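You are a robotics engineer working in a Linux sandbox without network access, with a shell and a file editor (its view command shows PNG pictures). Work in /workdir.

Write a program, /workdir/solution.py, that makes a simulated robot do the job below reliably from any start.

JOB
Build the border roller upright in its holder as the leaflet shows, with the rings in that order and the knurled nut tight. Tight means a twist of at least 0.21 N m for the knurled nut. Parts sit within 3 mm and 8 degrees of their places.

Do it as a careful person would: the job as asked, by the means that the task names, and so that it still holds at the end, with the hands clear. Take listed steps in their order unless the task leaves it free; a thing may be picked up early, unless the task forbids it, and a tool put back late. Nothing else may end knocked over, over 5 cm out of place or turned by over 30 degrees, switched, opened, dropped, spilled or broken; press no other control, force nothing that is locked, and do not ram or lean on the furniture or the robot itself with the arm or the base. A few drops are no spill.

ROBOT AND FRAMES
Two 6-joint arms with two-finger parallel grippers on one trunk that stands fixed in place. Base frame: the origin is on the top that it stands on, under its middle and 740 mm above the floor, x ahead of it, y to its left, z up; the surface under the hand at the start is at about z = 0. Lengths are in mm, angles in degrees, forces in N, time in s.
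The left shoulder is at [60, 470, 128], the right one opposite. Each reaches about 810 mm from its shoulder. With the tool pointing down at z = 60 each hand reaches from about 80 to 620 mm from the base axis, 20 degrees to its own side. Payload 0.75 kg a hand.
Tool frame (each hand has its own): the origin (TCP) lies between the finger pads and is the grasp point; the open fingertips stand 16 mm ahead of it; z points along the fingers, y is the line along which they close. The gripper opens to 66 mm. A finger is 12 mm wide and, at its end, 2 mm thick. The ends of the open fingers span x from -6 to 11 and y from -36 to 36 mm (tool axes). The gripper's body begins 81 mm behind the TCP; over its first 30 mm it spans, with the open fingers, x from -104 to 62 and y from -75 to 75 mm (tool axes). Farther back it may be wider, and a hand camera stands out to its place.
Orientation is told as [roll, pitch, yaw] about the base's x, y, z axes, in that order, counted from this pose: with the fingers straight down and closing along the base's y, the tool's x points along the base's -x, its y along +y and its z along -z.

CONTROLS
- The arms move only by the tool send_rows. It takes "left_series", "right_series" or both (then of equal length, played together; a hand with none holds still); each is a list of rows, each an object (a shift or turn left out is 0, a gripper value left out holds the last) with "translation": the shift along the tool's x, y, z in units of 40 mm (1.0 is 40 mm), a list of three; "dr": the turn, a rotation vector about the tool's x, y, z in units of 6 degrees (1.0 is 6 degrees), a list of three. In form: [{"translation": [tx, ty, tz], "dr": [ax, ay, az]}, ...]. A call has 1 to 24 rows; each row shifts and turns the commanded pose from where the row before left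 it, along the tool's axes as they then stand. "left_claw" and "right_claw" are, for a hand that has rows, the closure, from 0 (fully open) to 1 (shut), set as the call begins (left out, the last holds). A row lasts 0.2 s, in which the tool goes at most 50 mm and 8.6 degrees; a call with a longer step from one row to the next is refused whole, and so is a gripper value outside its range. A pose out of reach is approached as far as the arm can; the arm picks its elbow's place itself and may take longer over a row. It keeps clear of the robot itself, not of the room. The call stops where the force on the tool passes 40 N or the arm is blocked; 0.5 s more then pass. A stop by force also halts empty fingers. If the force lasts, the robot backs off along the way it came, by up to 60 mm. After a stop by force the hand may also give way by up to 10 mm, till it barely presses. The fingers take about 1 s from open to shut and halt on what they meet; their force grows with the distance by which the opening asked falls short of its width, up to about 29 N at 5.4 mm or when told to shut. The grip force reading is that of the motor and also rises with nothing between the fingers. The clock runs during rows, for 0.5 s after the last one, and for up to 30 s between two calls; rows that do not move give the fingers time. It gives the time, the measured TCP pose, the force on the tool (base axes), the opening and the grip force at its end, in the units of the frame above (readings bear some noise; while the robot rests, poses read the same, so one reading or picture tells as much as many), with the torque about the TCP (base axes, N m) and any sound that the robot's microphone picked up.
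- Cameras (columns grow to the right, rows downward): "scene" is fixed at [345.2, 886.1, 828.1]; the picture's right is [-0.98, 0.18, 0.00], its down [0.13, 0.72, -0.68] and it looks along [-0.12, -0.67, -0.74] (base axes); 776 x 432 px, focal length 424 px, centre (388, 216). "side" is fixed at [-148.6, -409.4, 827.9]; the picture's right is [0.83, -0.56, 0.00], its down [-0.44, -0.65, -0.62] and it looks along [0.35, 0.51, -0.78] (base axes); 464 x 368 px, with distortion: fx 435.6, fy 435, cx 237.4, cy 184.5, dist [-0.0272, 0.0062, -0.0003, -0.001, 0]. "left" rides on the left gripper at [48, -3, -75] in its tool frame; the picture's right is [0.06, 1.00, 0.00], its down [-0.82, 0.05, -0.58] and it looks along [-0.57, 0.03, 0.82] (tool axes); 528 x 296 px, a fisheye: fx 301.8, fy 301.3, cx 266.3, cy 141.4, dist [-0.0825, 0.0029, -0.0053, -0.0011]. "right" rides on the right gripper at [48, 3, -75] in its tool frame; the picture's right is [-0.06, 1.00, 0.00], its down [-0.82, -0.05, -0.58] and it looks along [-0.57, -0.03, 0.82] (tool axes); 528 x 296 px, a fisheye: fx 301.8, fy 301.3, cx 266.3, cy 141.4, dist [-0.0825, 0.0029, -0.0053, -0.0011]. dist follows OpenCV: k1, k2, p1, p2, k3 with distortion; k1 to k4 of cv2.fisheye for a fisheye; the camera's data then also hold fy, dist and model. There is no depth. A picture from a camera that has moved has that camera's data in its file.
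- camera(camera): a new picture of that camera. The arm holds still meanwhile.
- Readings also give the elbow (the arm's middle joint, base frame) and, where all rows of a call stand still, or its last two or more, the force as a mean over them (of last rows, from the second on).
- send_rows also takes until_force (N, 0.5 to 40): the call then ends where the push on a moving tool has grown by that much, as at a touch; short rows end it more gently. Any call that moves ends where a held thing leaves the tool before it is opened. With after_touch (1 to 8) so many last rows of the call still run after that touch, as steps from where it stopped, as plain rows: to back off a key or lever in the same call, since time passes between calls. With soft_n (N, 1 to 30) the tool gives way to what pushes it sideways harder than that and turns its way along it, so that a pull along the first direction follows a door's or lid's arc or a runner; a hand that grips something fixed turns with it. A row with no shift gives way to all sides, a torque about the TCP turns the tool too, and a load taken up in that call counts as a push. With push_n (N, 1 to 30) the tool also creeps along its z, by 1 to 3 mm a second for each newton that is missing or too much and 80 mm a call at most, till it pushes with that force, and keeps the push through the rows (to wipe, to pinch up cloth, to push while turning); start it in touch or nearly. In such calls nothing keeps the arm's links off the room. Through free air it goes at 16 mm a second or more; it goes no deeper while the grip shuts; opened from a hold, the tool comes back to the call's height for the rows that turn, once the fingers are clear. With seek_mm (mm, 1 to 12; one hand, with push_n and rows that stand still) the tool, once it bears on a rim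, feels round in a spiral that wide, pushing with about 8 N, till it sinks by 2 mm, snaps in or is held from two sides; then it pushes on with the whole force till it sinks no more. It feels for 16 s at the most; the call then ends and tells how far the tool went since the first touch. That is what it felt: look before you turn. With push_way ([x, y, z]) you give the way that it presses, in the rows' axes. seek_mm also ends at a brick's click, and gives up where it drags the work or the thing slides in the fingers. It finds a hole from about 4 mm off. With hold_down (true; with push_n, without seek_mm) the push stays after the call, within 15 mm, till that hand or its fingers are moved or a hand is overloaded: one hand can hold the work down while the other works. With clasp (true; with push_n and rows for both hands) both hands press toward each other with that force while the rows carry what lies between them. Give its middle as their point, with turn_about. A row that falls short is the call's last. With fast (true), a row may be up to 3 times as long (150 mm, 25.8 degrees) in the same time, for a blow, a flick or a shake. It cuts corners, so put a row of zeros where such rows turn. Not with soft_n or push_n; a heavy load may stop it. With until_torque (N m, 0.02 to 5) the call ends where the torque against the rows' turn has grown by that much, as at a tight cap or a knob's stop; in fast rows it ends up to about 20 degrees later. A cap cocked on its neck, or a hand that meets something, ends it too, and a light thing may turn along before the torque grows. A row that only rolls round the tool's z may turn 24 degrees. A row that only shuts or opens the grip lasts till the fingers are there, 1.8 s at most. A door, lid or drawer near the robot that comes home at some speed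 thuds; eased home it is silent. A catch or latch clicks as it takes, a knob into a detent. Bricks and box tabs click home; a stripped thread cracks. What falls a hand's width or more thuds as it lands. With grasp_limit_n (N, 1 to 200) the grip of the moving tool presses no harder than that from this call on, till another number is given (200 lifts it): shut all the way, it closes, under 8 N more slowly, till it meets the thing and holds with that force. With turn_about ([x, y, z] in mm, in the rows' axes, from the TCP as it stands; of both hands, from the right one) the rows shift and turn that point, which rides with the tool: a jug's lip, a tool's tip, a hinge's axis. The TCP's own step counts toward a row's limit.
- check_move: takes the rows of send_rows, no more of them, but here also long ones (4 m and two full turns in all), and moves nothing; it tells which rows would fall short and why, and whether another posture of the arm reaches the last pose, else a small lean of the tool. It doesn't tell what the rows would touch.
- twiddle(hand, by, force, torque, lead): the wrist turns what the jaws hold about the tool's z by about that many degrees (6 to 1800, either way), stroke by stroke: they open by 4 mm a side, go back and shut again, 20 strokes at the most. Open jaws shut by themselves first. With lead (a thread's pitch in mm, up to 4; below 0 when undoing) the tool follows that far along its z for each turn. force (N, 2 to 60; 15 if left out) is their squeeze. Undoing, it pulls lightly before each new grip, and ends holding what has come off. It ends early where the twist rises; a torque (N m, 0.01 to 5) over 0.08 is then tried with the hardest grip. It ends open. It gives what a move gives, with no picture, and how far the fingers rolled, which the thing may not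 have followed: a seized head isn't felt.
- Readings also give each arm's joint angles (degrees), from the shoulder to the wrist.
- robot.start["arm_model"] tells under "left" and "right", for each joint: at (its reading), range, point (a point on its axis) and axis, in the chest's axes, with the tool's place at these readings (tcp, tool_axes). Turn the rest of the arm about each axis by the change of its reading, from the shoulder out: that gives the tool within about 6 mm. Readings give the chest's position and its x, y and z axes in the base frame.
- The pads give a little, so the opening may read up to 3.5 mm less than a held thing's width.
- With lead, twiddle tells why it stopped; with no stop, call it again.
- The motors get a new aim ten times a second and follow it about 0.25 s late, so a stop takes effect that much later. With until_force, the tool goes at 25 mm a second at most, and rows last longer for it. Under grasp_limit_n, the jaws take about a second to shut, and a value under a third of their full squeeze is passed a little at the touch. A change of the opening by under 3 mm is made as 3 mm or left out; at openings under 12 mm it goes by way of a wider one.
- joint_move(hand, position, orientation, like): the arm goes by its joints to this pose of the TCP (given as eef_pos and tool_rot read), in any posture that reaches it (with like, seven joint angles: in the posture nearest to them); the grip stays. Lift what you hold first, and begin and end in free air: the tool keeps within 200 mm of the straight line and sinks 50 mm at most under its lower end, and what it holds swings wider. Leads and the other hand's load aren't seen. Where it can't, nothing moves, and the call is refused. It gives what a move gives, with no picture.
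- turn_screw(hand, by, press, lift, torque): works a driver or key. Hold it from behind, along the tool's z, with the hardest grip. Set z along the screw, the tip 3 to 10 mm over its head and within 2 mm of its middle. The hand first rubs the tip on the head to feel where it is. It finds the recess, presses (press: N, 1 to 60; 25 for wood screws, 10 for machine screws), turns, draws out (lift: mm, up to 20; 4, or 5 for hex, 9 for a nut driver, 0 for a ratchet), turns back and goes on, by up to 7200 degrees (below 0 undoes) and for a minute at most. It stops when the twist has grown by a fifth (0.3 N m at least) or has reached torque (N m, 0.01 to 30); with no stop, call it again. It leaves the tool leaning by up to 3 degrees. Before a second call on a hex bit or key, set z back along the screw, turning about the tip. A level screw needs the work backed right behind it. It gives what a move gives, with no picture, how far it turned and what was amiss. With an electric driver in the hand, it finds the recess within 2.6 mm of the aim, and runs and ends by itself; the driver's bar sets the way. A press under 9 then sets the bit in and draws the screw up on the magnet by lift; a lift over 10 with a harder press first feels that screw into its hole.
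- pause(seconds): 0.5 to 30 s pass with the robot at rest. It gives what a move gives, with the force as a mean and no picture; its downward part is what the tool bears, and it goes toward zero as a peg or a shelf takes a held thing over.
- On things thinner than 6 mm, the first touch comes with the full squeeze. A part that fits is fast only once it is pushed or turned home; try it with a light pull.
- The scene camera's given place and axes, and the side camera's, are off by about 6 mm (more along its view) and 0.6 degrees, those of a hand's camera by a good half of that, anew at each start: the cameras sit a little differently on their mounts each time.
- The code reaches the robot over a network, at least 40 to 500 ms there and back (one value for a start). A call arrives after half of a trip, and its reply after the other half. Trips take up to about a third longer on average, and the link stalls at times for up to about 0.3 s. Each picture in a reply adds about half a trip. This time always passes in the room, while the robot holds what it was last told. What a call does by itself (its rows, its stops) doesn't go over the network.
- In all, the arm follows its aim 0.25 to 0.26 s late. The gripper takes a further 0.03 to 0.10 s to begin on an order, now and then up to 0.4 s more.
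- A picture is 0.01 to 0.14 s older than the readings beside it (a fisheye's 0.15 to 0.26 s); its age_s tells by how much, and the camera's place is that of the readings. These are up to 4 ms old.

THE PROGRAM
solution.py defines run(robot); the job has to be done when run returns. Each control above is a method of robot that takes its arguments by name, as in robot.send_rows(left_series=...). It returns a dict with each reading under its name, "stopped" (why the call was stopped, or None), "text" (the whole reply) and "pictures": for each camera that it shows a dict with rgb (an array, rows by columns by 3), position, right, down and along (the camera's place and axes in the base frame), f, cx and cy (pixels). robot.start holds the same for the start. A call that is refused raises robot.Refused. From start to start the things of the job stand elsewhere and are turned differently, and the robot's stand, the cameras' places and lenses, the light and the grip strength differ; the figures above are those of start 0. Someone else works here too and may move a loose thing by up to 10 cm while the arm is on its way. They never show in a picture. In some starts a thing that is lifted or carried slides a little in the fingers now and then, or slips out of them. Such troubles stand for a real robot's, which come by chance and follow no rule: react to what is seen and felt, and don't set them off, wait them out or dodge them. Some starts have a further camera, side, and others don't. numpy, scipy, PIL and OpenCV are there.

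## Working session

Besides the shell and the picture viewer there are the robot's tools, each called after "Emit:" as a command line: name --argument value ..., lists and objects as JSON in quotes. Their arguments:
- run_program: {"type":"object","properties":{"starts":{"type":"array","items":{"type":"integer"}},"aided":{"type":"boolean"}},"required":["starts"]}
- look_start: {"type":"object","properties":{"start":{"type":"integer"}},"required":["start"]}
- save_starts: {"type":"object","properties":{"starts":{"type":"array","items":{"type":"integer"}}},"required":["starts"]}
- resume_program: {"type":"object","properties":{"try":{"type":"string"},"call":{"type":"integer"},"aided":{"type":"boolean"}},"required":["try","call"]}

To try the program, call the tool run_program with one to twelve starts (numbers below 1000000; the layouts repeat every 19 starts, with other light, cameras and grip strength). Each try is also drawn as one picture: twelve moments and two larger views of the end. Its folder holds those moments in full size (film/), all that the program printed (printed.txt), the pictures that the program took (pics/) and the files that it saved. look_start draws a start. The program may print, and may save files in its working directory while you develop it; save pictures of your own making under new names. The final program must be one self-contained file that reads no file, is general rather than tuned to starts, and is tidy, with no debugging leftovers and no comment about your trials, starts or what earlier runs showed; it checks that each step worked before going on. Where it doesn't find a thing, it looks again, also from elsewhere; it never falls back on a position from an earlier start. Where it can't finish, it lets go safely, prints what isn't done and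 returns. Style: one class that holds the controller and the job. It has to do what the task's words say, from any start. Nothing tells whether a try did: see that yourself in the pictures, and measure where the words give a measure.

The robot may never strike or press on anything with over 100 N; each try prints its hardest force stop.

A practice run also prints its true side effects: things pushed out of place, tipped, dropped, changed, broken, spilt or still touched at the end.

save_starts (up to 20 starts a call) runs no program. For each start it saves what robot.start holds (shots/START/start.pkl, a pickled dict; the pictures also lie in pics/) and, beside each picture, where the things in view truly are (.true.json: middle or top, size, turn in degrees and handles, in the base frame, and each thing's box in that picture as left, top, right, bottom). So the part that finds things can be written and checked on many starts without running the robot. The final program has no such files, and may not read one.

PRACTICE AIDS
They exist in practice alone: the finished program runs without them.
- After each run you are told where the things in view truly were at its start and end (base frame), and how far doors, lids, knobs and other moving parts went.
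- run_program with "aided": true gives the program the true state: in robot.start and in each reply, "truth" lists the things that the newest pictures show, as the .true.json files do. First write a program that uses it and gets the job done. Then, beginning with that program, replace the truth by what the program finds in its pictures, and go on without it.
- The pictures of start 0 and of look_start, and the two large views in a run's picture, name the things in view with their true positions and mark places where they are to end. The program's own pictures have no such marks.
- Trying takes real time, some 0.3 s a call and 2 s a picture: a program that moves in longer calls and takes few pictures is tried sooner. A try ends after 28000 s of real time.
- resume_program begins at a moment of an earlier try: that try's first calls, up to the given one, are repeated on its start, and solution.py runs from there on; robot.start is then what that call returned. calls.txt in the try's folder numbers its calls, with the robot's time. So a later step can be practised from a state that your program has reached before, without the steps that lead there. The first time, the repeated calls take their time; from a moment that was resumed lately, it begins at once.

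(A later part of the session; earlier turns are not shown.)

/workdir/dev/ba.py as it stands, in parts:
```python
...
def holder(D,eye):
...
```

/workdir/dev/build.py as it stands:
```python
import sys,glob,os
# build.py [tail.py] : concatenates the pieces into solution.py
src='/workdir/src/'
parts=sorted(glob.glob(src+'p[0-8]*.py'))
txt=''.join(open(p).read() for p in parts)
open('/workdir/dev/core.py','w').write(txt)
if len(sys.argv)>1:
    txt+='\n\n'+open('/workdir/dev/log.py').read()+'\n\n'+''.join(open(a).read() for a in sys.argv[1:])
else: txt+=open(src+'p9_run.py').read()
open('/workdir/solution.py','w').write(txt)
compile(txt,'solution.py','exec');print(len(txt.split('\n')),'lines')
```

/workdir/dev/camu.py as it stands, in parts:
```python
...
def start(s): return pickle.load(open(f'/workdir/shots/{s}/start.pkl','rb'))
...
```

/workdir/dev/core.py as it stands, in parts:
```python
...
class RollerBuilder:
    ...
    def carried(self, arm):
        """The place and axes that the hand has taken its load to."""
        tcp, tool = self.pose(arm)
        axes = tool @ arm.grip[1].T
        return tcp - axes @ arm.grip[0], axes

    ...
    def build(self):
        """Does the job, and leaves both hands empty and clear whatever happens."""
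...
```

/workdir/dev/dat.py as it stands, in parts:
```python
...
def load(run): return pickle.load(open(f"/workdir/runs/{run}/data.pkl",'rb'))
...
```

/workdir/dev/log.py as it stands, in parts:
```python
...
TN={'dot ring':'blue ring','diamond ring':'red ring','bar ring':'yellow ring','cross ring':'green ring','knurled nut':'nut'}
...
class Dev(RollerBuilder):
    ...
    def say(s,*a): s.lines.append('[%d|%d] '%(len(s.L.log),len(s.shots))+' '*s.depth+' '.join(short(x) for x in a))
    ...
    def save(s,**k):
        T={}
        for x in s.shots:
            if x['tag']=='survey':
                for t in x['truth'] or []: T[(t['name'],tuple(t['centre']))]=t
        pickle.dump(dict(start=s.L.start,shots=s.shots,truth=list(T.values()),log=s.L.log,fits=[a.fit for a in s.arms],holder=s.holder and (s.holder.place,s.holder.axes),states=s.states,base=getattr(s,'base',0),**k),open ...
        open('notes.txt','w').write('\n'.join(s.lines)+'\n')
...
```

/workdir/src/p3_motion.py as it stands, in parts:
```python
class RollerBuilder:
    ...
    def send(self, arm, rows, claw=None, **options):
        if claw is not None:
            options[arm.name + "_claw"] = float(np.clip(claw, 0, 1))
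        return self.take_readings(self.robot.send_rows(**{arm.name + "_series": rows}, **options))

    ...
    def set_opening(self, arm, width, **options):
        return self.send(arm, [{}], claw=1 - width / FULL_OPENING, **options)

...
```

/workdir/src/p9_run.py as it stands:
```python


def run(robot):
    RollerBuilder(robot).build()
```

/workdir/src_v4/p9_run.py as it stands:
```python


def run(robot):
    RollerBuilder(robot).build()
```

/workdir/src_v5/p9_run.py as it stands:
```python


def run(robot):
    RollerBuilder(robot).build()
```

```bash
cd /workdir/dev; cat > t10.py <<'EOF'
class Dropper(Dev):
    "practice only: lets chosen parts fall once, somewhere on their way to the roller"
    def __init__(s,robot):
        super().__init__(robot)
        s.rng=np.random.default_rng(int(abs(robot.start['left_eef_pos'][0]*1000+robot.start['right_eef_pos'][1]*10)))
        s.todo=set(s.rng.choice(11,3,replace=False).tolist());s.step=-1;s.armed=False
    def add(s,name):
        s.step+=1;return super().add(name)
    def hover(s,arm):
        s.armed=s.step in s.todo;s.todo.discard(s.step)
        try: return super().hover(arm)
        finally: s.armed=False
    def follow(s,arm,path,free=True,**o):
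        if s.armed and arm.held and len(path)>3:
            s.armed=False
            n=int(s.rng.uniform(0.0,0.8)*len(path))+1
            super().follow(arm,path[:n],free,**o)
            s.say('DROP',arm.held.name,s.carried(arm)[0],'holder',s.holder.place)
            s.set_opening(arm,min(arm.opening+12,66));s.set_opening(arm,0)
            s.send(arm,[{}]*3)
            return 'dropped'
        return super().follow(arm,path,free,**o)
    def search(s,place):
        r=super().search(place)
        s.say('   truth',[(t['name'],np.array(t['centre']),t['tilt']) for t in s.L.truth or [] if TN.get(t['name'],t['name'])==s.tag])
        return r
def run(robot):
    b=Dropper(robot);t0=time.time()
    try: b.build()
    except Exception: b.say(traceback.format_exc());print('CRASH')
    b.say('real',time.time()-t0,'cpu',time.process_time());b.save()
EOF
python3 build.py t10.py
```

```text
1809 lines
```

Emit:
run_program --starts '[48,49,50,51,52,53]' --aided true

```text
start 48: the program ran to its end; ended at 1330 s after 773 calls; force stops 1, the hardest at 40 N; side effects: none; picture: runs/026_start48/film.png
truly, at the start (base frame, mm): spindle middle [544.0, 226.0, 79.0], turned 119.0 degrees; end disc middle [461.0, -341.0, 5.0], turned -123.0 degrees; dot ring middle [250.0, 300.0, 8.0], turned 91.0 degrees; spacer middle [403.0, -54.0, 5.0], turned 88.0 degrees; diamond ring middle [323.0, -155.0, 8.0], turned 157.0 degrees; spacer middle [407.0, -153.0, 5.0], turned 39.0 degrees; bar ring middle [246.0, 76.0, 8.0], turned 174.0 degrees; spacer middle [378.0, 300.0, 5.0], turned -125.0 degrees; cross ring middle [175.0, 171.0, 8.0], turned 157.0 degrees; end disc middle [199.0, -68.0, 5.0], turned -50.0 degrees; knurled nut middle [287.0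, -260.0, 6.0], turned -42.0 degrees; spindle block middle [410.0, 150.0, 16.0], turned -90.0 degrees; leaflet middle [630.0, -71.0, 133.0], turned -83.0 degrees
truly, at the end (base frame, mm): spindle middle [330.0, 0.0, 89.0], turned 90.0 degrees; end disc middle [330.0, 0.0, 149.0], turned -93.0 degrees; dot ring middle [330.0, 0.0, 58.0], turned 90.0 degrees; spacer middle [330.0, 1.0, 123.0], turned -2.0 degrees; diamond ring middle [330.0, 1.0, 84.0], turned 179.0 degrees; spacer middle [330.0, 1.0, 71.0], turned 90.0 degrees; bar ring middle [330.0, 0.0, 110.0], turned -92.0 degrees; spacer middle [330.0, 0.0, 97.0], turned 179.0 degrees; cross ring middle [330.0, 0.0, 136.0], turned 87.0 degrees; end disc middle [330.0, 0.0, 45.0], turned -90.0 degrees; knurled nut middle [330.0, 0.0, 160.0], turned -79.0 degrees
Stopped: the nut was seen to bear only 0.06 N m. Not done: nut.

start 49: the program ran to its end; ended at 1077 s after 584 calls; force stops 0; side effects: none; picture: runs/026_start49/film.png
truly, at the start (base frame, mm): spindle middle [218.0, 251.0, 79.0], turned -52.0 degrees; end disc middle [270.0, 78.0, 5.0], turned 80.0 degrees; dot ring middle [297.0, 202.0, 8.0], turned 148.0 degrees; spacer middle [281.0, 1.0, 5.0], turned -88.0 degrees; diamond ring middle [190.0, -90.0, 8.0], turned 100.0 degrees; spacer middle [109.0, 195.0, 5.0], turned 176.0 degrees; bar ring middle [324.0, -214.0, 8.0], turned -11.0 degrees; spacer middle [234.0, 399.0, 5.0], turned 169.0 degrees; cross ring middle [62.0, 111.0, 8.0], turned 158.0 degrees; end disc middle [126.0, 18.0, 5.0], turned -160.0 degrees; knurled nut middle [198.0, -218.0, 6.0], turned 174.0 degrees; leaflet middle [480.0, 105.0, 133.0], turned -90.0 degrees; spindle block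 middle [260.0, 300.0, 16.0], turned -90.0 degrees; sealed dye bottle middle [550.0, -250.0, 55.0], turned -93.0 degrees; sealed dye bottle middle [538.0, -315.0, 55.0], turned -92.0 degrees; sealed dye bottle middle [550.0, -380.0, 55.0], turned -84.0 degrees
truly, at the end (base frame, mm): spindle middle [180.0, 150.0, 89.0], turned -90.0 degrees; end disc middle [180.0, 150.0, 45.0], turned 90.0 degrees; dot ring middle [180.0, 150.0, 58.0], turned 2.0 degrees; spacer middle [180.0, 150.0, 71.0], turned -87.0 degrees; diamond ring middle [180.0, 150.0, 84.0], turned -179.0 degrees; spacer middle [180.0, 150.0, 97.0], turned 180.0 degrees; bar ring middle [180.0, 150.0, 110.0], turned 91.0 degrees; spacer middle [252.0, 284.0, 37.0], turned 124.0 degrees; cross ring middle [62.0, 111.0, 8.0], turned 158.0 degrees; end disc middle [126.0, 18.0, 5.0], turned -160.0 degrees; knurled nut middle [198.0, -218.0, 6.0], turned 174.0 degrees; spindle block middle [260.0, 301.0, 16.0], turned -90.0 degrees; sealed dye bottle middle [538.0, -445.0, 55.0], turned -99.0 degrees; sealed dye bottle middle [550.0, -380.0, 55.0], turned -84.0 degrees; sealed dye bottle middle [538.0, -315.0, 55.0], turned -92.0 degrees; striped fabric bolt middle [520.0, 650.0, 25.0], turned 2.0 degrees
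Stopped: no spacer was found. Not done: spacer, green ring, end disc, nut.

start 50: the program ran to its end; ended at 2369 s after 992 calls; force stops 0; side effects: none; picture: runs/026_start50/film.png
truly, at the start (base frame, mm): spindle middle [132.0, 182.0, 79.0], turned 32.0 degrees; end disc middle [107.0, -285.0, 5.0], turned -111.0 degrees; dot ring middle [304.0, 61.0, 8.0], turned 80.0 degrees; spacer middle [247.0, -394.0, 5.0], turned 78.0 degrees; diamond ring middle [268.0, -205.0, 8.0], turned 72.0 degrees; spacer middle [434.0, -62.0, 5.0], turned -120.0 degrees; bar ring middle [555.0, -345.0, 8.0], turned -16.0 degrees; spacer middle [110.0, -56.0, 5.0], turned -61.0 degrees; cross ring middle [305.0, 292.0, 8.0], turned -29.0 degrees; end disc middle [232.0, -74.0, 5.0], turned -28.0 degrees; knurled nut middle [339.0, -177.0, 6.0], turned -93.0 degrees; spindle block middle [410.0, 50.0, 16.0], turned -90.0 degrees; leaflet middle [583.0, -40.0, 133.0], turned -88.0 degrees
truly, at the end (base frame, mm): spindle middle [339.0, -33.0, 18.0], turned 30.0 degrees; end disc middle [107.0, -285.0, 5.0], turned -111.0 degrees; dot ring middle [302.0, 67.0, 8.0], turned 83.0 degrees; spacer middle [247.0, -394.0, 5.0], turned 78.0 degrees; diamond ring middle [268.0, -205.0, 8.0], turned 72.0 degrees; spacer middle [434.0, -62.0, 5.0], turned -120.0 degrees; bar ring middle [555.0, -345.0, 8.0], turned -16.0 degrees; spacer middle [110.0, -56.0, 5.0], turned -61.0 degrees; cross ring middle [305.0, 292.0, 8.0], turned -29.0 degrees; end disc middle [232.0, -74.0, 5.0], turned -28.0 degrees; knurled nut middle [339.0, -177.0, 6.0], turned -93.0 degrees
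Stopped: the spindle is out of reach. Not done: spindle, end disc, blue ring, spacer, red ring, spacer, yellow ring, spacer, green ring, end disc, nut.

start 51: the program ran to its end; ended at 1278 s after 615 calls; force stops 0; side effects: none; picture: runs/026_start51/film.png
truly, at the start (base frame, mm): spindle middle [261.0, 235.0, 79.0], turned -137.0 degrees; end disc middle [267.0, -29.0, 5.0], turned 19.0 degrees; dot ring middle [212.0, 356.0, 8.0], turned 178.0 degrees; spacer middle [164.0, 5.0, 5.0], turned -69.0 degrees; diamond ring middle [498.0, -138.0, 8.0], turned -27.0 degrees; spacer middle [485.0, 356.0, 5.0], turned 115.0 degrees; bar ring middle [104.0, -194.0, 8.0], turned -37.0 degrees; spacer middle [359.0, 533.0, 5.0], turned -73.0 degrees; cross ring middle [401.0, 118.0, 8.0], turned 31.0 degrees; end disc middle [330.0, -110.0, 5.0], turned -83.0 degrees; knurled nut middle [359.0, -217.0, 6.0], turned 1.0 degrees; spindle block middle [410.0, 250.0, 16.0], turned -90.0 degrees; leaflet middle [639.0, 130.0, 133.0], turned -88.0 degrees
truly, at the end (base frame, mm): spindle middle [330.0, 100.0, 89.0], turned 180.0 degrees; end disc middle [330.0, 100.0, 45.0], turned 0.0 degrees; dot ring middle [330.0, 100.0, 58.0], turned 90.0 degrees; spacer middle [330.0, 100.0, 71.0], turned -90.0 degrees; diamond ring middle [330.0, 100.0, 84.0], turned 0.0 degrees; spacer middle [330.0, 101.0, 97.0], turned 90.0 degrees; bar ring middle [330.0, 100.0, 110.0], turned 0.0 degrees; spacer middle [444.0, 241.0, 37.0], turned -164.0 degrees; cross ring middle [401.0, 118.0, 8.0], turned 31.0 degrees; end disc middle [330.0, -110.0, 5.0], turned -83.0 degrees; knurled nut middle [359.0, -217.0, 6.0], turned 1.0 degrees; spindle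 block middle [410.0, 250.0, 16.0], turned -90.0 degrees
Stopped: no spacer was found. Not done: spacer, green ring, end disc, nut.

start 52: the program ran to its end; ended at 1192 s after 782 calls; force stops 0; side effects: none; picture: runs/026_start52/film.png
truly, at the start (base frame, mm): spindle middle [116.0, 115.0, 79.0], turned -113.0 degrees; end disc middle [247.0, -185.0, 5.0], turned 89.0 degrees; dot ring middle [460.0, 235.0, 8.0], turned 159.0 degrees; spacer middle [441.0, -435.0, 5.0], turned -17.0 degrees; diamond ring middle [252.0, -363.0, 8.0], turned 71.0 degrees; spacer middle [156.0, 271.0, 5.0], turned 139.0 degrees; bar ring middle [333.0, -264.0, 8.0], turned 85.0 degrees; spacer middle [370.0, 273.0, 5.0], turned 164.0 degrees; cross ring middle [177.0, -92.0, 8.0], turned -125.0 degrees; end disc middle [42.0, -243.0, 5.0], turned -100.0 degrees; knurled nut middle [347.0, -366.0, 6.0], turned 113.0 degrees; striped fabric bolt middle [620.0, 450.0, 25.0], turned 2.0 degrees; leaflet middle [575.0, -131.0, 133.0], turned -94.0 degrees; sealed dye bottle middle [650.0, -450.0, 55.0], turned -93.0 degrees; sealed dye bottle middle [638.0, -515.0, 55.0], turned -92.0 degrees; sealed dye bottle middle [650.0, -580.0, 55.0], turned -84.0 degrees
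truly, at the end (base frame, mm): spindle middle [280.0, -50.0, 89.0], turned 0.0 degrees; end disc middle [280.0, -50.0, 45.0], turned 90.0 degrees; dot ring middle [280.0, -50.0, 58.0], turned 89.0 degrees; spacer middle [280.0, -50.0, 71.0], turned 91.0 degrees; diamond ring middle [280.0, -50.0, 84.0], turned 180.0 degrees; spacer middle [280.0, -49.0, 122.0], turned 179.0 degrees; bar ring middle [280.0, -50.0, 109.0], turned 89.0 degrees; spacer middle [280.0, -50.0, 97.0], turned -1.0 degrees; cross ring middle [280.0, -50.0, 135.0], turned -180.0 degrees; end disc middle [280.0, -50.0, 148.0], turned -179.0 degrees; knurled nut middle [280.0, -50.0, 160.0], turned 140.0 degrees

start 53: the program ran to its end; ended at 1384 s after 644 calls; force stops 0; side effects: none; picture: runs/026_start53/film.png
truly, at the start (base frame, mm): spindle middle [343.0, -85.0, 79.0], turned 5.0 degrees; end disc middle [139.0, -38.0, 5.0], turned 13.0 degrees; dot ring middle [268.0, 329.0, 8.0], turned -163.0 degrees; spacer middle [348.0, -146.0, 5.0], turned 56.0 degrees; diamond ring middle [172.0, -235.0, 8.0], turned 65.0 degrees; spacer middle [146.0, 278.0, 5.0], turned -153.0 degrees; bar ring middle [339.0, 68.0, 8.0], turned -90.0 degrees; spacer middle [199.0, 476.0, 5.0], turned -99.0 degrees; cross ring middle [184.0, 171.0, 8.0], turned -119.0 degrees; end disc middle [325.0, -300.0, 5.0], turned -3.0 degrees; knurled nut middle [268.0, -94.0, 6.0], turned 88.0 degrees; leaflet middle [520.0, -27.0, 133.0], turned -96.0 degrees; spindle block middle [310.0, 200.0, 16.0], turned -90.0 degrees; sealed dye bottle middle [600.0, -350.0, 55.0], turned -93.0 degrees
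truly, at the end (base frame, mm): spindle middle [230.0, 50.0, 89.0], turned 0.0 degrees; end disc middle [229.0, 51.0, 45.0], turned -1.0 degrees; dot ring middle [229.0, 51.0, 58.0], turned -1.0 degrees; spacer middle [230.0, 51.0, 97.0], turned 90.0 degrees; diamond ring middle [230.0, 51.0, 84.0], turned -180.0 degrees; spacer middle [230.0, 51.0, 71.0], turned -180.0 degrees; bar ring middle [358.0, 282.0, 25.0], turned -84.0 degrees; spacer middle [199.0, 476.0, 5.0], turned -99.0 degrees; cross ring middle [184.0, 171.0, 8.0], turned -119.0 degrees; end disc middle [325.0, -300.0, 5.0], turned -3.0 degrees; knurled nut middle [268.0, -94.0, 6.0], turned 88.0 degrees; spindle block middle [308.0, 201.0, 16.0], turned -88.0 degrees; sealed dye bottle middle [588.0, -415.0, 55.0], turned -92.0 degrees; sealed dye bottle middle [588.0, -545.0, 55.0], turned -99.0 degrees
Stopped: no yellow ring was found. Not done: yellow ring, spacer, green ring, end disc, nut.
```

```bash
cd /workdir; for s in 48 49 50 51 52 53; do echo "=== $s"; grep -E "DROP|truth|Stopped|Trace" runs/026_start$s/notes.txt | awk '/DROP/{n=0} {n++; if(n<=2)print}' | cut -c1-260; done
```

```text
=== 48
[180|45]     DROP end disc [ 443.  -155.1  163.5] holder [325.7   3.1   0. ]
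[200|49]       truth ((end disc,[ 453. -162.    5.],0),(end disc,[199. -68.   5.],0))
[291|64]     DROP spacer [396.3 221.8 134.6] holder [325.7   3.1   0. ]
[311|68]       truth ((spacer,[403. -54.   5.],0),(spacer,[ 406. -153.    5.],0),(spacer,[400. 215.   5.],0))
[536|98]      DROP nut [ 324.4 -161.7  180.5] holder [325.7   3.1   0. ]
[555|102]      truth ((knurled nut,[ 336. -130.    6.],0))
=== 49
[204|49]     DROP blue ring [297.8 200.8  71.3] holder [180.7 151.7   0. ]
[223|53]       truth ((dot ring,[260. 187.  10.],175))
[388|75]     DROP spacer [250.9 286.2 153.9] holder [180.7 151.7   0. ]
[407|79]       truth ((spacer,[180. 150.  71.],0),(spacer,[180. 150.  97.],0),(spacer,[252. 284.  37.],0))
=== 50
[144|40]     DROP spindle [146.  180.1  29.8] holder [338.3 -95.7   0. ]
[184|47]      truth ((spindle,[339. -33.  18.],87))
=== 51
[204|49]     DROP blue ring [223.7 353.9  41.7] holder [336.9 100.9   0. ]
[224|53]       truth ((dot ring,[231. 353.   8.],0))
[269|59]     DROP spacer [436.3 326.9 162.4] holder [336.9 100.9   0. ]
[289|63]       truth ((spacer,[164.   5.   5.],0),(spacer,[485. 356.   5.],0),(spacer,[432. 323.   5.],0))
[359|73]     DROP spacer [435.8 273.4 119.8] holder [336.9 100.9   0. ]
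[378|77]       truth ((spacer,[330. 100.  71.],0),(spacer,[485. 356.   5.],0),(spacer,[444. 241.  37.],180))
=== 52
[251|53]     DROP spacer [ 398.3 -190.8  203.1] holder [277.  -53.1   0. ]
[270|57]       truth ((spacer,[ 410. -156.    5.],0),(spacer,[156. 271.   5.],0),(spacer,[370. 273.   5.],0))
[366|71]     DROP yellow ring [ 335.1 -257.1   95.5] holder [277.  -53.1   0. ]
[386|75]       truth ((bar ring,[ 336. -254.    8.],0))
[427|81]     DROP spacer [170.9 223.1 165.1] holder [277.  -53.1   0. ]
[447|85]       truth ((spacer,[280. -50.  71.],0),(spacer,[172. 224.   5.],0),(spacer,[280. -51.  97.],0))
=== 53
[175|45]     DROP end disc [142.3 -38.8  39.3] holder [230.9  51.    0. ]
[196|49]       truth ((end disc,[140. -42.   5.],0),(end disc,[ 325. -300.    5.],0))
[237|55]     DROP blue ring [290.6 251.7 136.2] holder [230.9  51.    0. ]
[257|59]       truth ((dot ring,[285. 466.  18.],156))
[418|82]     DROP yellow ring [249.6  47.7 202.1] holder [230.9  51.    0. ]
[465|94]       truth ((bar ring,[358. 282.  25.],90))
```

```bash
cd /workdir; sed -n '/===== nut/,$p' runs/026_start48/notes.txt | cut -c1-220; grep -n "stops so far\|passed its limit" runs/026_start48/notes.txt | head -3 | cut -c1-250
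```

```text
[523|96] ===== nut
[523|96]  plan [ 285.5 -257.6   -0. ] 3.22 0.6s right lean 0.00 relay None
[526|97]   confirm True 0.57 [-1.5 -0.5  0. ] TRUE-EST [-1.3  1.2  0. ] dyaw -41 tilt 0/0.0
[529|97]   settle 1 [-0.6  0.6 -1.1]
[530|97]   lower 1 z 17.50 [ 0.1  0.1 -0.4] F [0.7 2.2 5.1]
[535|98]   measure_held True 0.92 30.60 moved [ 2.3  1.6 -5.1] tilt [  1.1  -4.7 -19.9] TRUE-EST [ 1.9  1.7 -4.7] dyaw 32 tilt 0/4.8
[535|98]  pick True
[536|98]      DROP nut [ 324.4 -161.7  180.5] holder [325.7   3.1   0. ]
[537|98]      !! send_rows None heard: thud
[540|98]     travel FAILED right [ 50.5   9.2  84.9  -1.7  84.2 -28.2] [  62.8   37.7   41.9   -4.5   95.4 -118.2]
[540|98]    hover False [ 50.5   9.2  84.9  -1.7  84.2 -28.2]
[540|98]   start_nut False [  -0.3 -163.7   14.7]
[540|98]  screw_on False
[555|102]   search [ 325.5 -160.6  181.7] (nut)
[555|102]      truth ((knurled nut,[ 336. -130.    6.],0))
[555|102]  empty_hand None
[555|102]  plan [ 333.3 -126.8    0. ] 3.22 0.6s right lean 0.00 relay None
[559|103]   confirm False 1.00 [-0.7 -0.   0. ] TRUE-EST [-0.9 -0.1  0. ] dyaw 23 tilt 0/0.0
[572|107]   search [ 333.3 -126.8    0. ] (nut)
[572|107]      truth ((knurled nut,[ 336. -130.    6.],0))
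[572|107]  pick False
[572|107]  plan [ 333.2 -126.5    0. ] 3.22 0.6s right lean 0.00 relay None
[575|108]   confirm True 0.97 [ 0.5 -0.6  0. ] TRUE-EST [-2.   0.2  0. ] dyaw 23 tilt 0/0.0
[577|108]   settle 0 [1.  0.8 0.6]
[578|108]   lower 1 z 17.50 [-1.1  0.1 -0.5] F [0.9 1.5 4.9]
[583|109]   measure_held True 0.96 30.60 moved [-0.1 -0.7 -0.2] tilt [ 0.3  0.9 39.7] TRUE-EST [-1.4  1.   0.6] dyaw -26 tilt 0/0.9
[583|109]  pick True
[588|110]      locate_stud [ 0.4 -0.3  0. ]
[588|110]     measure_held True 0.96 30.70 moved [ 0.4  0.3 -0.7] tilt [-0.2  0.8 -0. ] TRUE-EST [ 0.5  0.6 -0.2] dyaw -26 tilt 2/3.5
[590|110]     settle 1 [-0.  -0.4  0.3]
[590|110]    hover True [  60.2   44.2   28.7    1.2  105.3 -150.2]
[609|110]    creep 19 1.68 [-0.   0.4  1.7] F [ 9.  15.3  9.6]
[611|111]     locate_stud [-0.9 -0.2  0. ]
[611|111]    measure_held True 0.96 30.70 moved [-0.1  0.1  0. ] tilt [ 0.  -0.4  0. ] TRUE-EST [-0.3  0.3  0.4] dyaw -27 tilt 0/2.4
[611|111]   start_nut True [ 0.8  0.4 -5.4]
[620|111]    stroke (0.02,False)
[626|111]     settle 4 [-0.1 -0.1 -1.4]
[627|111]    regrip True [ -1.4  -2.3 175.3] 30.80 24.10
[636|111]    stroke (0.03,False)
[640|111]     settle 2 [ 0.4 -0.7 -1.8]
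[641|111]    regrip True [ -0.7  -1.4 172.6] 30.60 23.70
[650|111]    stroke (0.04,False)
[656|111]     settle 4 [-0.2 -1.  -0.3]
[657|111]    regrip True [ -0.9  -1.9 174.6] 31.00 24.00
[666|111]    stroke (0.05,False)
[671|111]     settle 3 [-0.5  0.   2.2]
[672|111]    regrip True [ -1.1  -1.1 176.7] 31.10 24.20
[681|111]    stroke (0.03,False)
[684|111]     settle 1 [-0.9 -0.7 -0.1]
[685|111]    regrip True [ -2.6  -2.5 174.5] 31.10 23.60
[694|111]    stroke (0.03,False)
[697|111]     settle 1 [ 0.2  0.3 -1.8]
[698|111]    regrip True [  0.2   0.8 172.6] 30.90 24.30
[707|111]    stroke (0.06,False)
[711|111]      !! send_rows stopped in row 1 (right hand): the force on the tool passed its limit at 40 N (the readings are from after the stop); the commanded pose is now the measured one stopped in row 1 (right hand): 
[711|111]     settle 2 [-21.5   1.3  -6.2]
[720|111]     settle 6 [ 3.1 -1.1  8.4]
[729|111]     settle 6 [-1.8  0.9  9.2]
[738|111]     settle 6 [-3.9  3.6  9.3]
[739|111]    regrip False [  3.   -2.2 183.6] 18.50 24.10
[739|111]   tighten (7,0.06)
[771|119]    height_over_stack 0.21 views 8 TRUE-EST [ 0.3 -0.2 -0.2] dyaw 11 tilt 0/0.0
[771|119]   check_stack True
[773|119] real 1595.58 cpu 44.67
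264:[711|111]      !! send_rows stopped in row 1 (right hand): the force on the tool passed its limit at 40 N (the readings are from after the stop); the commanded pose is now the measured one stopped in row 1 (right hand): the force on the tool pass
```

```bash
cd /workdir/dev; cat > /tmp/a.py <<'EOF'
import pickle,numpy as np,sys
sys.path.insert(0,'/workdir/dev')
from core import *
np.set_printoptions(precision=2,suppress=True,linewidth=220)
D=pickle.load(open('/workdir/runs/026_start48/data.pkl','rb'))
for i in range(690,741):
    n,k,o=D['log'][i]
    rows=k.get('right_series',[])
    tr=np.sum([r.get('translation',[0,0,0]) for r in rows],0)*40 if rows else 0
    dr=np.sum([r.get('dr',[0,0,0]) for r in rows],0)*6 if rows else 0
    print(i+1,n,len(rows),tr,dr,k.get('right_claw'),'|',np.array(o['right_eef_pos']),np.delete(o['right_joint angles'],2),o['right_opening'],np.array(o['right_ft_force']),o['right_torque'][2],(o['stopped'] or '')[:30])
EOF
python3 /tmp/a.py
```

```text
691 send_rows 2 [0 0 0] [ 0.  0. 40.] None | [330.4  -2.2 173.6] [61.2 39.9 40.  -3.4 98.2 44.8] 31.1 [-3.6 -7.1 -4.4] 0.03 
692 send_rows 2 [0 0 0] [ 0.  0. 40.] None | [330.5  -2.3 173.6] [61.2 39.9 40.  -3.4 98.2 84.9] 31.1 [-1.8 -3.8 -2.4] 0.06 
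693 send_rows 2 [0 0 0] [ 0.  0. 40.] None | [330.4  -2.6 173.9] [ 61.2  39.9  39.9  -3.4  98.3 124.9] 31.1 [-10.8 -19.7  -9.3] 0.07 
694 send_rows 2 [0 0 0] [ 0.    0.   29.63] None | [330.2  -2.3 174. ] [ 61.2  39.9  39.9  -3.3  98.3 154.4] 31.1 [-4.9 -8.8 -3.5] 0.01 
695 send_rows 1 [0 0 0] [0 0 0] 0.33333333333333337 | [330.3  -1.8 175.1] [ 61.2  39.9  39.6  -3.3  98.3 154.8] 44.1 [-3.2 -5.7 -5.4] 0.02 
696 send_rows 14 [0 0 0] [   0.    0. -310.] None | [330.5  -1.5 177.4] [  61.2   39.9   39.2   -3.3   98.5 -154.8] 44.1 [-4.4 -8.4 -7.4] 0.01 
697 send_rows 1 [ 2.83 -6.52 12.77] [ 0.01 -0.59 -0.3 ] None | [331.2   2.  171.2] [  61.3   40.7   39.    -3.3   97.9 -154.9] 44.1 [ -9. -17.  -5.] -0.05 
698 send_rows 1 [0 0 0] [0 0 0] 1.0 | [331.9   3.5 171.1] [  61.3   41.2   38.2   -3.2   98.1 -154.8] 30.9 [-11.  -19.7  -1.3] 0.0 
699 send_rows 1 [-0.16 -0.04  1.99] [0. 0. 0.] None | [331.9   3.5 171. ] [  61.3   41.2   38.2   -3.2   98.1 -154.8] 30.9 [-3.  -5.6  1.9] 0.0 
700 send_rows 2 [0 0 0] [ 0.  0. 40.] None | [333.3   3.  171. ] [  61.2   41.2   38.2   -3.4   98.  -115.4] 30.8 [-1.2 -6.4  2.7] 0.08 
701 send_rows 2 [0 0 0] [ 0.  0. 40.] None | [332.9   3.2 170.6] [ 61.2  41.1  38.4  -3.2  97.8 -75.4] 30.9 [4.2 5.8 9.5] 0.06 
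702 send_rows 2 [0 0 0] [ 0.  0. 40.] None | [332.8   3.3 169.9] [ 61.2  41.   38.5  -3.2  97.8 -35.4] 30.7 [1.4 3.3 5.6] 0.07 
703 send_rows 2 [0 0 0] [ 0.  0. 40.] None | [333.    3.6 169.6] [61.2 41.  38.7 -3.2 97.6  4.5] 30.6 [ 8.3 11.4  9.8] 0.07 
704 send_rows 2 [0 0 0] [ 0.  0. 40.] None | [333.4   3.1 170.1] [61.2 41.  38.7 -3.4 97.6 44.4] 30.7 [ 7.5 12.1 10.6] 0.05 
705 send_rows 2 [0 0 0] [ 0.  0. 40.] None | [331.6   2.9 169.8] [61.3 41.  38.6 -3.1 98.  84.2] 30.7 [ -8.7 -15.5   0.3] 0.05 
706 send_rows 2 [0 0 0] [ 0.  0. 40.] None | [331.4   3.  169.8] [ 61.3  41.   38.6  -3.1  97.9 124.6] 30.7 [-4.3 -7.9  0.7] 0.04 
707 send_rows 2 [0 0 0] [ 0.    0.   29.88] None | [332.1   3.7 169.9] [ 61.3  41.   38.6  -3.2  97.8 154.4] 30.6 [-3.  -7.5  0. ] 0.07 
708 send_rows 1 [0 0 0] [0 0 0] 0.33333333333333337 | [331.9   3.9 169.9] [ 61.3  41.1  38.5  -3.1  97.8 155. ] 43.6 [ -9.3 -17.6  -5.7] -0.03 
709 send_rows 14 [0 0 0] [   0.    0. -310.] None | [310.6   3.6 169.1] [  63.    40.8   39.1   -2.5  100.3 -150.1] 45.6 [-15.9 -19.3   6.3] -0.8 
710 send_rows 1 [ 2.29  5.1  -2.34] [-0.5   0.09  3.47] None | [310.8   3.9 169.2] [  63.    40.8   39.1   -2.5  100.2 -149.3] 45.2 [-17.  -21.4   2. ] -0.49 
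711 send_rows 1 [ 5.75  4.78 -2.37] [-0.04  1.1   0.1 ] None | [309.6   3.2 166.7] [  63.1   41.    39.1   -2.4  100.5 -147.8] 47.2 [ 5.4 12.1  9.4] -0.28 stopped in row 1 (right hand):
712 send_rows 1 [0 0 0] [0 0 0] 1.0 | [304.6   4.1 167.2] [  63.6   41.    39.1   -2.4  101.  -148.8] 0.0 [ -8.7 -14.2  -5.4] -0.05 
713 send_rows 1 [0 0 0] [0 0 0] 0.33333333333333337 | [293.8  11.4 168.7] [  64.8   41.    38.8   -2.   100.7 -148.7] 43.6 [-10.8 -13.6  -6.8] -0.09 
714 send_rows 2 [0 0 0] [ 0.    0.   -7.24] None | [293.2  11.5 169.2] [  64.8   41.    38.7   -1.8  100.8 -155.1] 43.5 [ 0.7 12.   7. ] -0.22 
715 send_rows 1 [ 21.6   22.64 -34.8 ] [ 1.24  7.41 -1.62] None | [301.8  17.7 181.8] [  64.5   39.6   38.9   -2.4   97.7 -159.1] 42.6 [-5.4 11.3 -1. ] -0.29 
716 send_rows 1 [-0.42  5.76 21.44] [-1.6  -2.63  0.33] None | [345.1  -1.7 186.7] [  60.2   40.    37.4   -4.4   97.8 -161. ] 44.1 [-11.5 -19.   -8.1] 0.02 
717 send_rows 1 [-10.26 -12.14  11.29] [ 0.21 -2.49 -0.67] None | [338.3  -0.3 181.4] [  60.7   40.3   37.8   -3.7   98.2 -160.3] 43.9 [ 8.8 12.3 13.6] 0.01 
718 send_rows 1 [-2.91 -4.32  5.02] [-0.04 -0.77  0.02] None | [336.6  -0.3 181.5] [  60.8   40.2   38.    -3.7   98.3 -159.8] 43.9 [10.2 14.2 18.3] 0.0 
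719 send_rows 1 [-1.89 -3.67  5.19] [-0.07 -0.65  0.12] None | [335.8   0.2 181.3] [  60.9   40.1   38.1   -3.7   98.1 -159.2] 43.8 [ 8.7 10.1 19.3] 0.02 
720 send_rows 1 [-2.06 -2.91  5.1 ] [-0.09 -0.75 -0.46] None | [334.1   0.6 181.4] [  61.    40.1   38.1   -3.4   98.3 -159.1] 43.8 [-1.9 -9.4 12.5] 0.04 
721 send_rows 1 [0 0 0] [0 0 0] 1.0 | [336.8  -1.7 182.8] [  60.6   39.7   38.6   -3.4   98.1 -159.4] 0.0 [-0.2 -8.4 15. ] 0.09 
722 send_rows 1 [0 0 0] [0 0 0] 0.33333333333333337 | [326.7   4.7 182.6] [  61.9   40.2   37.8   -3.3   98.5 -159.5] 43.3 [ -3.8 -10.2  12.9] 0.07 
723 send_rows 2 [0 0 0] [0.   0.   2.96] None | [326.9   4.7 182.6] [  61.9   39.9   38.3   -3.4   98.  -157.1] 43.5 [ 8.5 14.  24.9] 0.11 
724 send_rows 1 [1.67 6.76 5.62] [-0.36 -0.8  -1.53] None | [327.    4.2 182.6] [  61.8   39.9   38.3   -3.4   98.3 -158.4] 43.0 [ -5.6 -10.1  14.5] 0.03 
725 send_rows 1 [ 1.29  2.79 -0.18] [0.04 0.03 1.48] None | [327.4   3.8 182.5] [  61.7   39.9   38.3   -3.2   98.3 -158.3] 42.9 [-4.8 -6.9 16.6] 0.05 
726 send_rows 1 [1.68 4.39 0.49] [-0.67  0.2   0.72] None | [328.1   3.3 182.4] [  61.7   39.9   38.3   -3.4   98.3 -157.7] 42.6 [-4.8 -4.3 16.1] 0.13 
727 send_rows 1 [1.2  1.75 0.13] [0.05 0.09 0.21] None | [328.6   3.1 182.3] [  61.7   39.9   38.3   -3.5   98.3 -157.7] 42.7 [ -8.  -10.1  13.3] 0.11 
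728 send_rows 1 [-0.68 -0.15  0.12] [ 0.61 -0.46  0.09] None | [328.9   2.8 182.2] [  61.5   39.9   38.3   -3.2   98.3 -157.6] 42.6 [ 0.8  5.8 22.1] 0.03 
729 send_rows 1 [0.69 0.83 0.06] [0.08 0.05 0.21] None | [329.2   2.7 182.2] [  61.5   39.9   38.3   -3.2   98.3 -157.4] 42.6 [-3.9 -2.5 16.9] 0.11 
730 send_rows 1 [0 0 0] [0 0 0] 1.0 | [336.6  -2.2 182.3] [  60.4   39.8   38.4   -2.8   98.4 -156.9] 0.0 [-2.7 -4.2 18.2] 0.06 
731 send_rows 1 [0 0 0] [0 0 0] 0.33333333333333337 | [323.8   5.9 182.7] [  61.8   39.9   38.1   -2.3   98.4 -157.6] 43.0 [-7.8 -8.6 14. ] 0.18 
732 send_rows 2 [0 0 0] [0.   0.   0.66] None | [324.    5.9 182.6] [  61.8   39.9   38.1   -2.3   98.3 -157.2] 43.0 [-2.1  1.7 20.5] 0.16 
733 send_rows 1 [1.82 3.33 0.02] [-0.75  0.41 -1.53] None | [324.3   5.7 182.7] [  62.    40.    38.1   -3.    98.3 -158. ] 42.8 [-6.6 -1.  18.2] 0.06 
734 send_rows 1 [1.86 4.64 0.25] [-0.27  0.07  0.44] None | [325.4   5.6 182.3] [  62.    40.1   37.9   -3.3   98.4 -158.3] 42.8 [-9.8 -7.6 13.8] 0.12 
735 send_rows 1 [1.32 3.64 0.28] [ 0.02 -0.09  0.18] None | [325.8   5.7 182.3] [  62.    40.2   37.8   -3.4   98.4 -158.6] 42.8 [-8.2 -2.6 15.5] 0.09 
736 send_rows 1 [0.6  2.71 0.17] [-0.12 -0.11  1.34] None | [326.3   5.4 182.3] [  62.    40.2   37.8   -3.4   98.4 -158.2] 42.6 [-3.4  6.6 21.2] 0.12 
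737 send_rows 1 [-0.08  0.12 -0.  ] [-0.03 -0.02 -0.12] None | [326.7   5.3 182.3] [  61.9   40.2   37.8   -3.4   98.4 -158.2] 42.6 [-3.2  6.  21.6] 0.11 
738 send_rows 1 [ 0.58 -0.1  -0.  ] [0.03 0.17 0.08] None | [327.1   5.4 182.3] [  61.9   40.2   37.8   -3.4   98.4 -158.2] 42.7 [-6.8 -2.4 16.8] 0.16 
739 send_rows 1 [0 0 0] [0 0 0] 1.0 | [334.7   0.5 182.1] [  60.9   40.2   37.8   -3.3   98.5 -157.5] 18.5 [-3.7  2.2 20.1] 0.01 
740 send_rows 1 [ 2.52  3.7  -8.62] [0.56 0.85 1.1 ] None | [335.2   0.9 182.1] [  60.9   40.8   36.8   -3.3   99.2 -157. ] 18.4 [-9.  -7.5 10.3] 0.02 
741 send_rows 1 [0 0 0] [0 0 0] 0.0 | [348.4  -8.3 168.8] [  59.3   42.    37.1   -3.6   99.6 -156.9] 66.0 [-3.1 -1.1  5.2] 0.01 
```

```bash
cd /workdir; cut -c1-230 runs/026_start50/notes.txt | head -70
```

```text
[101|30]  calibrate True
[131|38] survey [338.3 -95.7   0. ] (end disc,blue ring,end disc,red ring,nut,spacer,spacer,yellow ring,spacer,green ring,spindle) [ 0.9  0.4 -0.3 -4.8 -1.1  0.7 -0.9 -2.  -1.   0.1  3.7 -3.5 -0.   0.3  0.2] [-0.4 -0.  -0.4  1.8 -
[131|38] ===== spindle
[131|38]  plan [136.9 184.6   0. ] 3.00 0.4s left lean 30.00 relay None
[135|39]   confirm True 0.98 [ 0.5 -0.8  0. ] TRUE-EST [2.8 2.5 0.5] dyaw 3 tilt 0/0.0
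[137|39]   settle 0 [ 1.2 -0.2 -0.6]
[138|39]   lower 1 z 91.39 [-0.4 -0.4  0.6] F [ 1.3 -0.8  4.5]
[143|40]   measure_held True 0.97 13.60 moved [ 0.1  1.1 -1.2] tilt [ 90.6   0.7 155.5] TRUE-EST [ 2.3  2.3 -0.3] dyaw -1 tilt 1/0.7
[143|40]  pick True
[144|40]     DROP spindle [146.  180.1  29.8] holder [338.3 -95.7   0. ]
[151|41]    measure_held True 0.35 13.60 moved [-1.6  0.9  1.7] tilt [-0.2 -1.7 -0. ] TRUE-EST [ -1.2  10.5 -27.8] dyaw -0 tilt 16/0.6
[156|41]    settle 4 [-0.5 -0.1 -0.8]
[156|41]   hover True [ 58.8  40.4  51.2  17.3  63.2 -35.5]
[158|41]    lower 2 z 112.31 [-0.1 -7.4 16.2] F [  6.2 -10.3  14.3]
[160|41]   lower 1 z 97.91 [-0.3 -0.3 -3.2] F [ 13.5 -20.8  -3.2]
[184|47]   search [338.3 -95.7  10. ] (end disc,blue ring,end disc,red ring,nut,spacer,spacer,yellow ring,spacer,green ring,spindle)
[184|47]      truth ((spindle,[339. -33.  18.],87))
[184|47]  seat_spindle False
[184|47]  plan [309.9  40.1  13.5] inf 0.2s
[199|51]  search [ 430. -110.    0.] (end disc,blue ring,end disc,red ring,nut,spacer,spacer,yellow ring,spacer,green ring,spindle)
[199|51]     truth ((spindle,[339. -33.  18.],87))
[214|55]  search [ 190. -110.    0.] (end disc,blue ring,end disc,red ring,nut,spacer,spacer,yellow ring,spacer,green ring,spindle)
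[214|55]     truth ((spindle,[339. -33.  18.],87))
[227|59]  search [430. 110.   0.] (end disc,end disc,red ring,nut,spacer,spacer,yellow ring,spacer,green ring,spindle,blue ring)
[227|59]     truth ((spindle,[339. -33.  18.],87))
[242|63]  search [ 430. -330.    0.] (end disc,end disc,red ring,nut,spacer,spacer,spacer,green ring,spindle,blue ring,yellow ring)
[242|63]     truth ((spindle,[339. -33.  18.],87))
[257|67]  search [190. 110.   0.] (end disc,end disc,red ring,nut,spacer,spacer,spacer,green ring,spindle,blue ring,yellow ring,spindle)
[257|67]     truth ((spindle,[339. -33.  18.],87))
[257|67]  plan [ 373.1 -107.6   37.8] 6.61 0.3s right lean 40.37 relay None
[261|68]   confirm False 0.13 [-1.2  2.2 -1.3] TRUE-EST [ 15.    8.9 -19.2] dyaw -3 tilt 87/89.5
[274|72]   search [ 373.1 -107.6   37.8] (end disc,end disc,red ring,nut,spacer,spacer,spacer,green ring,spindle,blue ring,yellow ring)
[274|72]      truth ((spindle,[339. -33.  18.],87))
[274|72]  pick False
[274|72]  plan [309.9  40.1  13.5] inf 0.2s
[289|76]  search [ 430. -110.    0.] (end disc,end disc,red ring,nut,spacer,spacer,spacer,green ring,spindle,blue ring,yellow ring)
[289|76]     truth ((spindle,[339. -33.  18.],87))
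[304|80]  search [ 190. -110.    0.] (end disc,end disc,red ring,nut,spacer,spacer,spacer,green ring,spindle,blue ring,yellow ring)
[304|80]     truth ((spindle,[339. -33.  18.],87))
[317|84]  search [430. 110.   0.] (end disc,end disc,red ring,nut,spacer,spacer,spacer,green ring,spindle,blue ring,yellow ring,spindle)
[317|84]     truth ((spindle,[339. -33.  18.],87))
[317|84]  plan [309.9  40.1  13.5] inf 0.3s
[331|88]  search [ 430. -110.    0.] (end disc,end disc,red ring,nut,spacer,spacer,spacer,green ring,spindle,blue ring,yellow ring)
[331|88]     truth ((spindle,[339. -33.  18.],87))
[346|92]  search [ 190. -110.    0.] (end disc,end disc,red ring,nut,spacer,spacer,spacer,green ring,spindle,blue ring,yellow ring)
[346|92]     truth ((spindle,[339. -33.  18.],87))
[359|96]  search [430. 110.   0.] (end disc,end disc,red ring,nut,spacer,spacer,spacer,green ring,spindle,blue ring,yellow ring)
[359|96]     truth ((spindle,[339. -33.  18.],87))
[374|100]  search [ 430. -330.    0.] (end disc,end disc,red ring,nut,spacer,spacer,spacer,green ring,spindle,blue ring,yellow ring)
[374|100]     truth ((spindle,[339. -33.  18.],87))
[389|104]  search [190. 110.   0.] (end disc,end disc,red ring,nut,spacer,spacer,spacer,green ring,spindle,blue ring,yellow ring)
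[389|104]     truth ((spindle,[339. -33.  18.],87))
[404|108]  search [ 190. -330.    0.] (end disc,end disc,red ring,nut,spacer,spacer,spacer,green ring,spindle,blue ring,yellow ring)
[404|108]     truth ((spindle,[339. -33.  18.],87))
[419|112]  search [430. 330.   0.] (end disc,end disc,red ring,nut,spacer,spacer,spacer,green ring,spindle,blue ring,yellow ring)
[419|112]     truth ((spindle,[339. -33.  18.],87))
[433|116]  search [ 430. -560.    0.] (end disc,end disc,red ring,nut,spacer,spacer,spacer,green ring,spindle,blue ring,yellow ring)
[433|116]     truth ((spindle,[339. -33.  18.],87))
[449|120]  search [190. 330.   0.] (end disc,end disc,red ring,nut,spacer,spacer,spacer,spindle,blue ring,yellow ring,green ring)
[449|120]     truth ((spindle,[339. -33.  18.],87))
[463|124]  search [ 190. -560.    0.] (end disc,end disc,red ring,nut,spacer,spacer,spacer,spindle,blue ring,yellow ring,green ring)
[463|124]     truth ((spindle,[339. -33.  18.],87))
[478|128]  search [430. 560.   0.] (end disc,end disc,red ring,nut,spacer,spacer,spacer,spindle,blue ring,yellow ring,green ring)
[478|128]     truth ((spindle,[339. -33.  18.],87))
[492|132]  search [190. 560.   0.] (end disc,end disc,red ring,nut,spacer,spacer,spacer,spindle,blue ring,yellow ring,green ring,spindle)
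[492|132]     truth ((spindle,[339. -33.  18.],87))
[492|132]  plan [246.5 683.4  59. ] 7.00 0.2s left lean 42.65 relay None
[495|133]   confirm False 0.12 [ 1.   3.6 -0.6] TRUE-EST [ 171.2 -730.   -11.3] dyaw -25 tilt 87/68.3
[509|137]   search [246.5 683.4  59. ] (end disc,end disc,red ring,nut,spacer,spacer,spacer,spindle,blue ring,yellow ring,green ring)
[509|137]      truth ((spindle,[339. -33.  18.],87))
```

View /workdir/runs/026_start50/film.png

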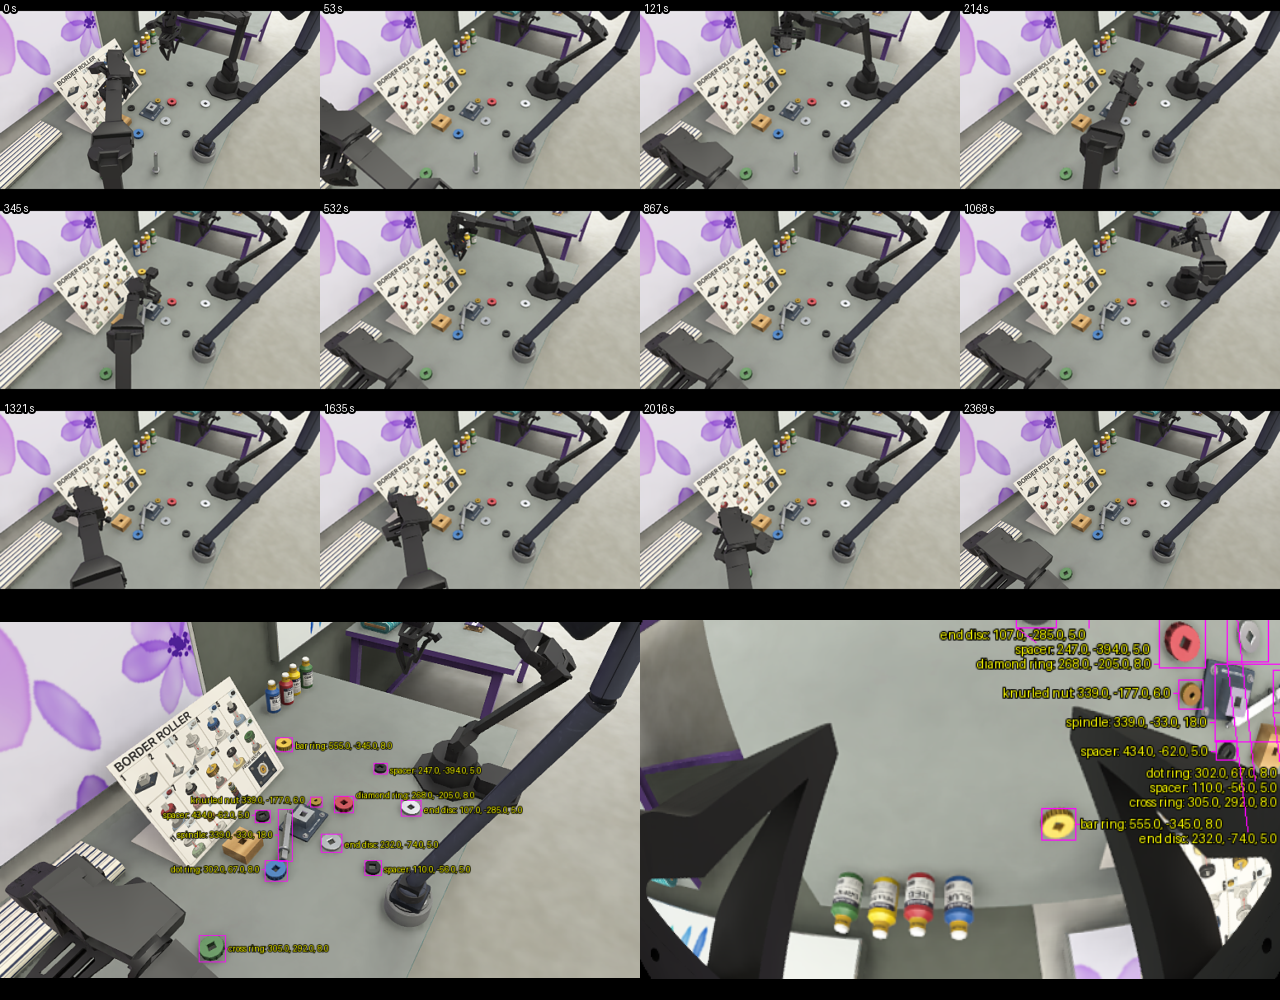

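```bash
cd /workdir/dev; cat x2.py off.py; cat t6.py; cat /tmp/runs.py; cat mh.py | head -50
```

```text
from world import *
def show(w): return '%s %.1f lean %.0f'%(w.arm.name[0],w.cost,lean((w.thing.axes@w.grip[1])[:,2]))+(' ->%s'%w.relay[0][:2].round() if w.relay else '')
for n in range(19):
    b,T=world(n);out=[];t0=time.time()
    for name in ['spindle',*LEAFLET_ORDER,'nut']:
        if name=='spindle' and not b.known(name):
            t=[t for t in T if t['name']=='spindle'][0];ax=turn(2,0)@turn(0,90);b.loose.append(new_spindle(np.array(t['centre'])-78.5*ax[:,2],ax))
        for k in range(3):
            w=b.plan(b.known(name),[])
            if w.cost>4.5 or w.relay: out.append(name+': '+show(w))
            if not w.relay: break
            w.thing.place,w.thing.axes=w.relay
        b.loose=without(b.loose,w.thing)
        if name=='spindle': b.spindle=new_spindle(b.holder.place+SEAT*UP,np.eye(3));b.fixtures.append(b.spindle)
        else: b.stack.append(new_part(name,b.holder.place+b.stack_top()*UP,np.eye(3)))
    print(n,b.holder.place[:2],'%.0fs'%(time.time()-t0),'; '.join(out))
from dat import *
import core
exec(open('/workdir/dev/log.py').read())
def at(run,call):
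    D=load(run);b=RollerBuilder(SimpleNamespace(start=D['start']));n=call-D.get('base',0);restore(b,D['states'][n]);b.take_readings(last_reply(D,n));return D,b
def views_of(D,b,idx):
    A={a.name:a for a in b.arms};out=[]
    for i in idx:
        s=D['shots'][i];v=View(arm=A[s['hand']],read=s['read'],opening=s['now'][s['hand']+'_opening'],rgb=s['pic']['rgb'],tag=s['tag']);out.append(b.develop(v))
    return out
def near(run,call):
    D=load(run);n=max(k for k in D['states'] if k<=call);b=RollerBuilder(SimpleNamespace(start=D['start']));restore(b,D['states'][n]);b.take_readings(last_reply(D,call));return D,b
def run(robot):
    b=resumed(robot,RUNS);t0=time.time()
    try: b.add('nut');[b.park(a) for a in b.arms]
    except Exception: b.say(traceback.format_exc()[-900:])
    b.say('real',time.time()-t0,'cpu',time.process_time());b.save()
RUNS=[('018_start28',456),('018_start37',426)]
from off import *
import sys,re
def held_shots(run,name=None):
    D=load(run)
    for k,s in enumerate(D['shots']):
        if s['held'] and (name is None or s['held'][0]==name) and s['now'][s['hand']+'_opening']<60:
            b=RollerBuilder(SimpleNamespace(start=D['start']));restore(b,D['states'][max(n for n in D['states'] if n<=s['call'])]);b.take_readings(s['now'])
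            a=[a for a in b.arms if a.name==s['hand']][0];a.held=make(s['held'][0],np.zeros(3),np.eye(3));a.grip=s['held'][1]
            v=views_of(D,b,[k])[0];b.look=lambda arm,v=v:v;b.L=SimpleNamespace(truth=s['truth'])
            yield k,b,a,v
if __name__=='__main__':
    ims=[]
    for run in sys.argv[1:]:
        for k,b,a,v in held_shots(run,'spindle'):
            p=b.carried(a);b.measure_held(a);t=a.held;tool=b.pose(a)[1]
            print(run,k,'%.2f'%support(t,[v]),'pitch %.0f'%lean((t.axes.T@tool)[:,2]),'moved',(t.place-p[0])@tool,Dev.true(b,t))
            ims.append(overlay(v,[t],1.2))
    tile(ims,3)
```

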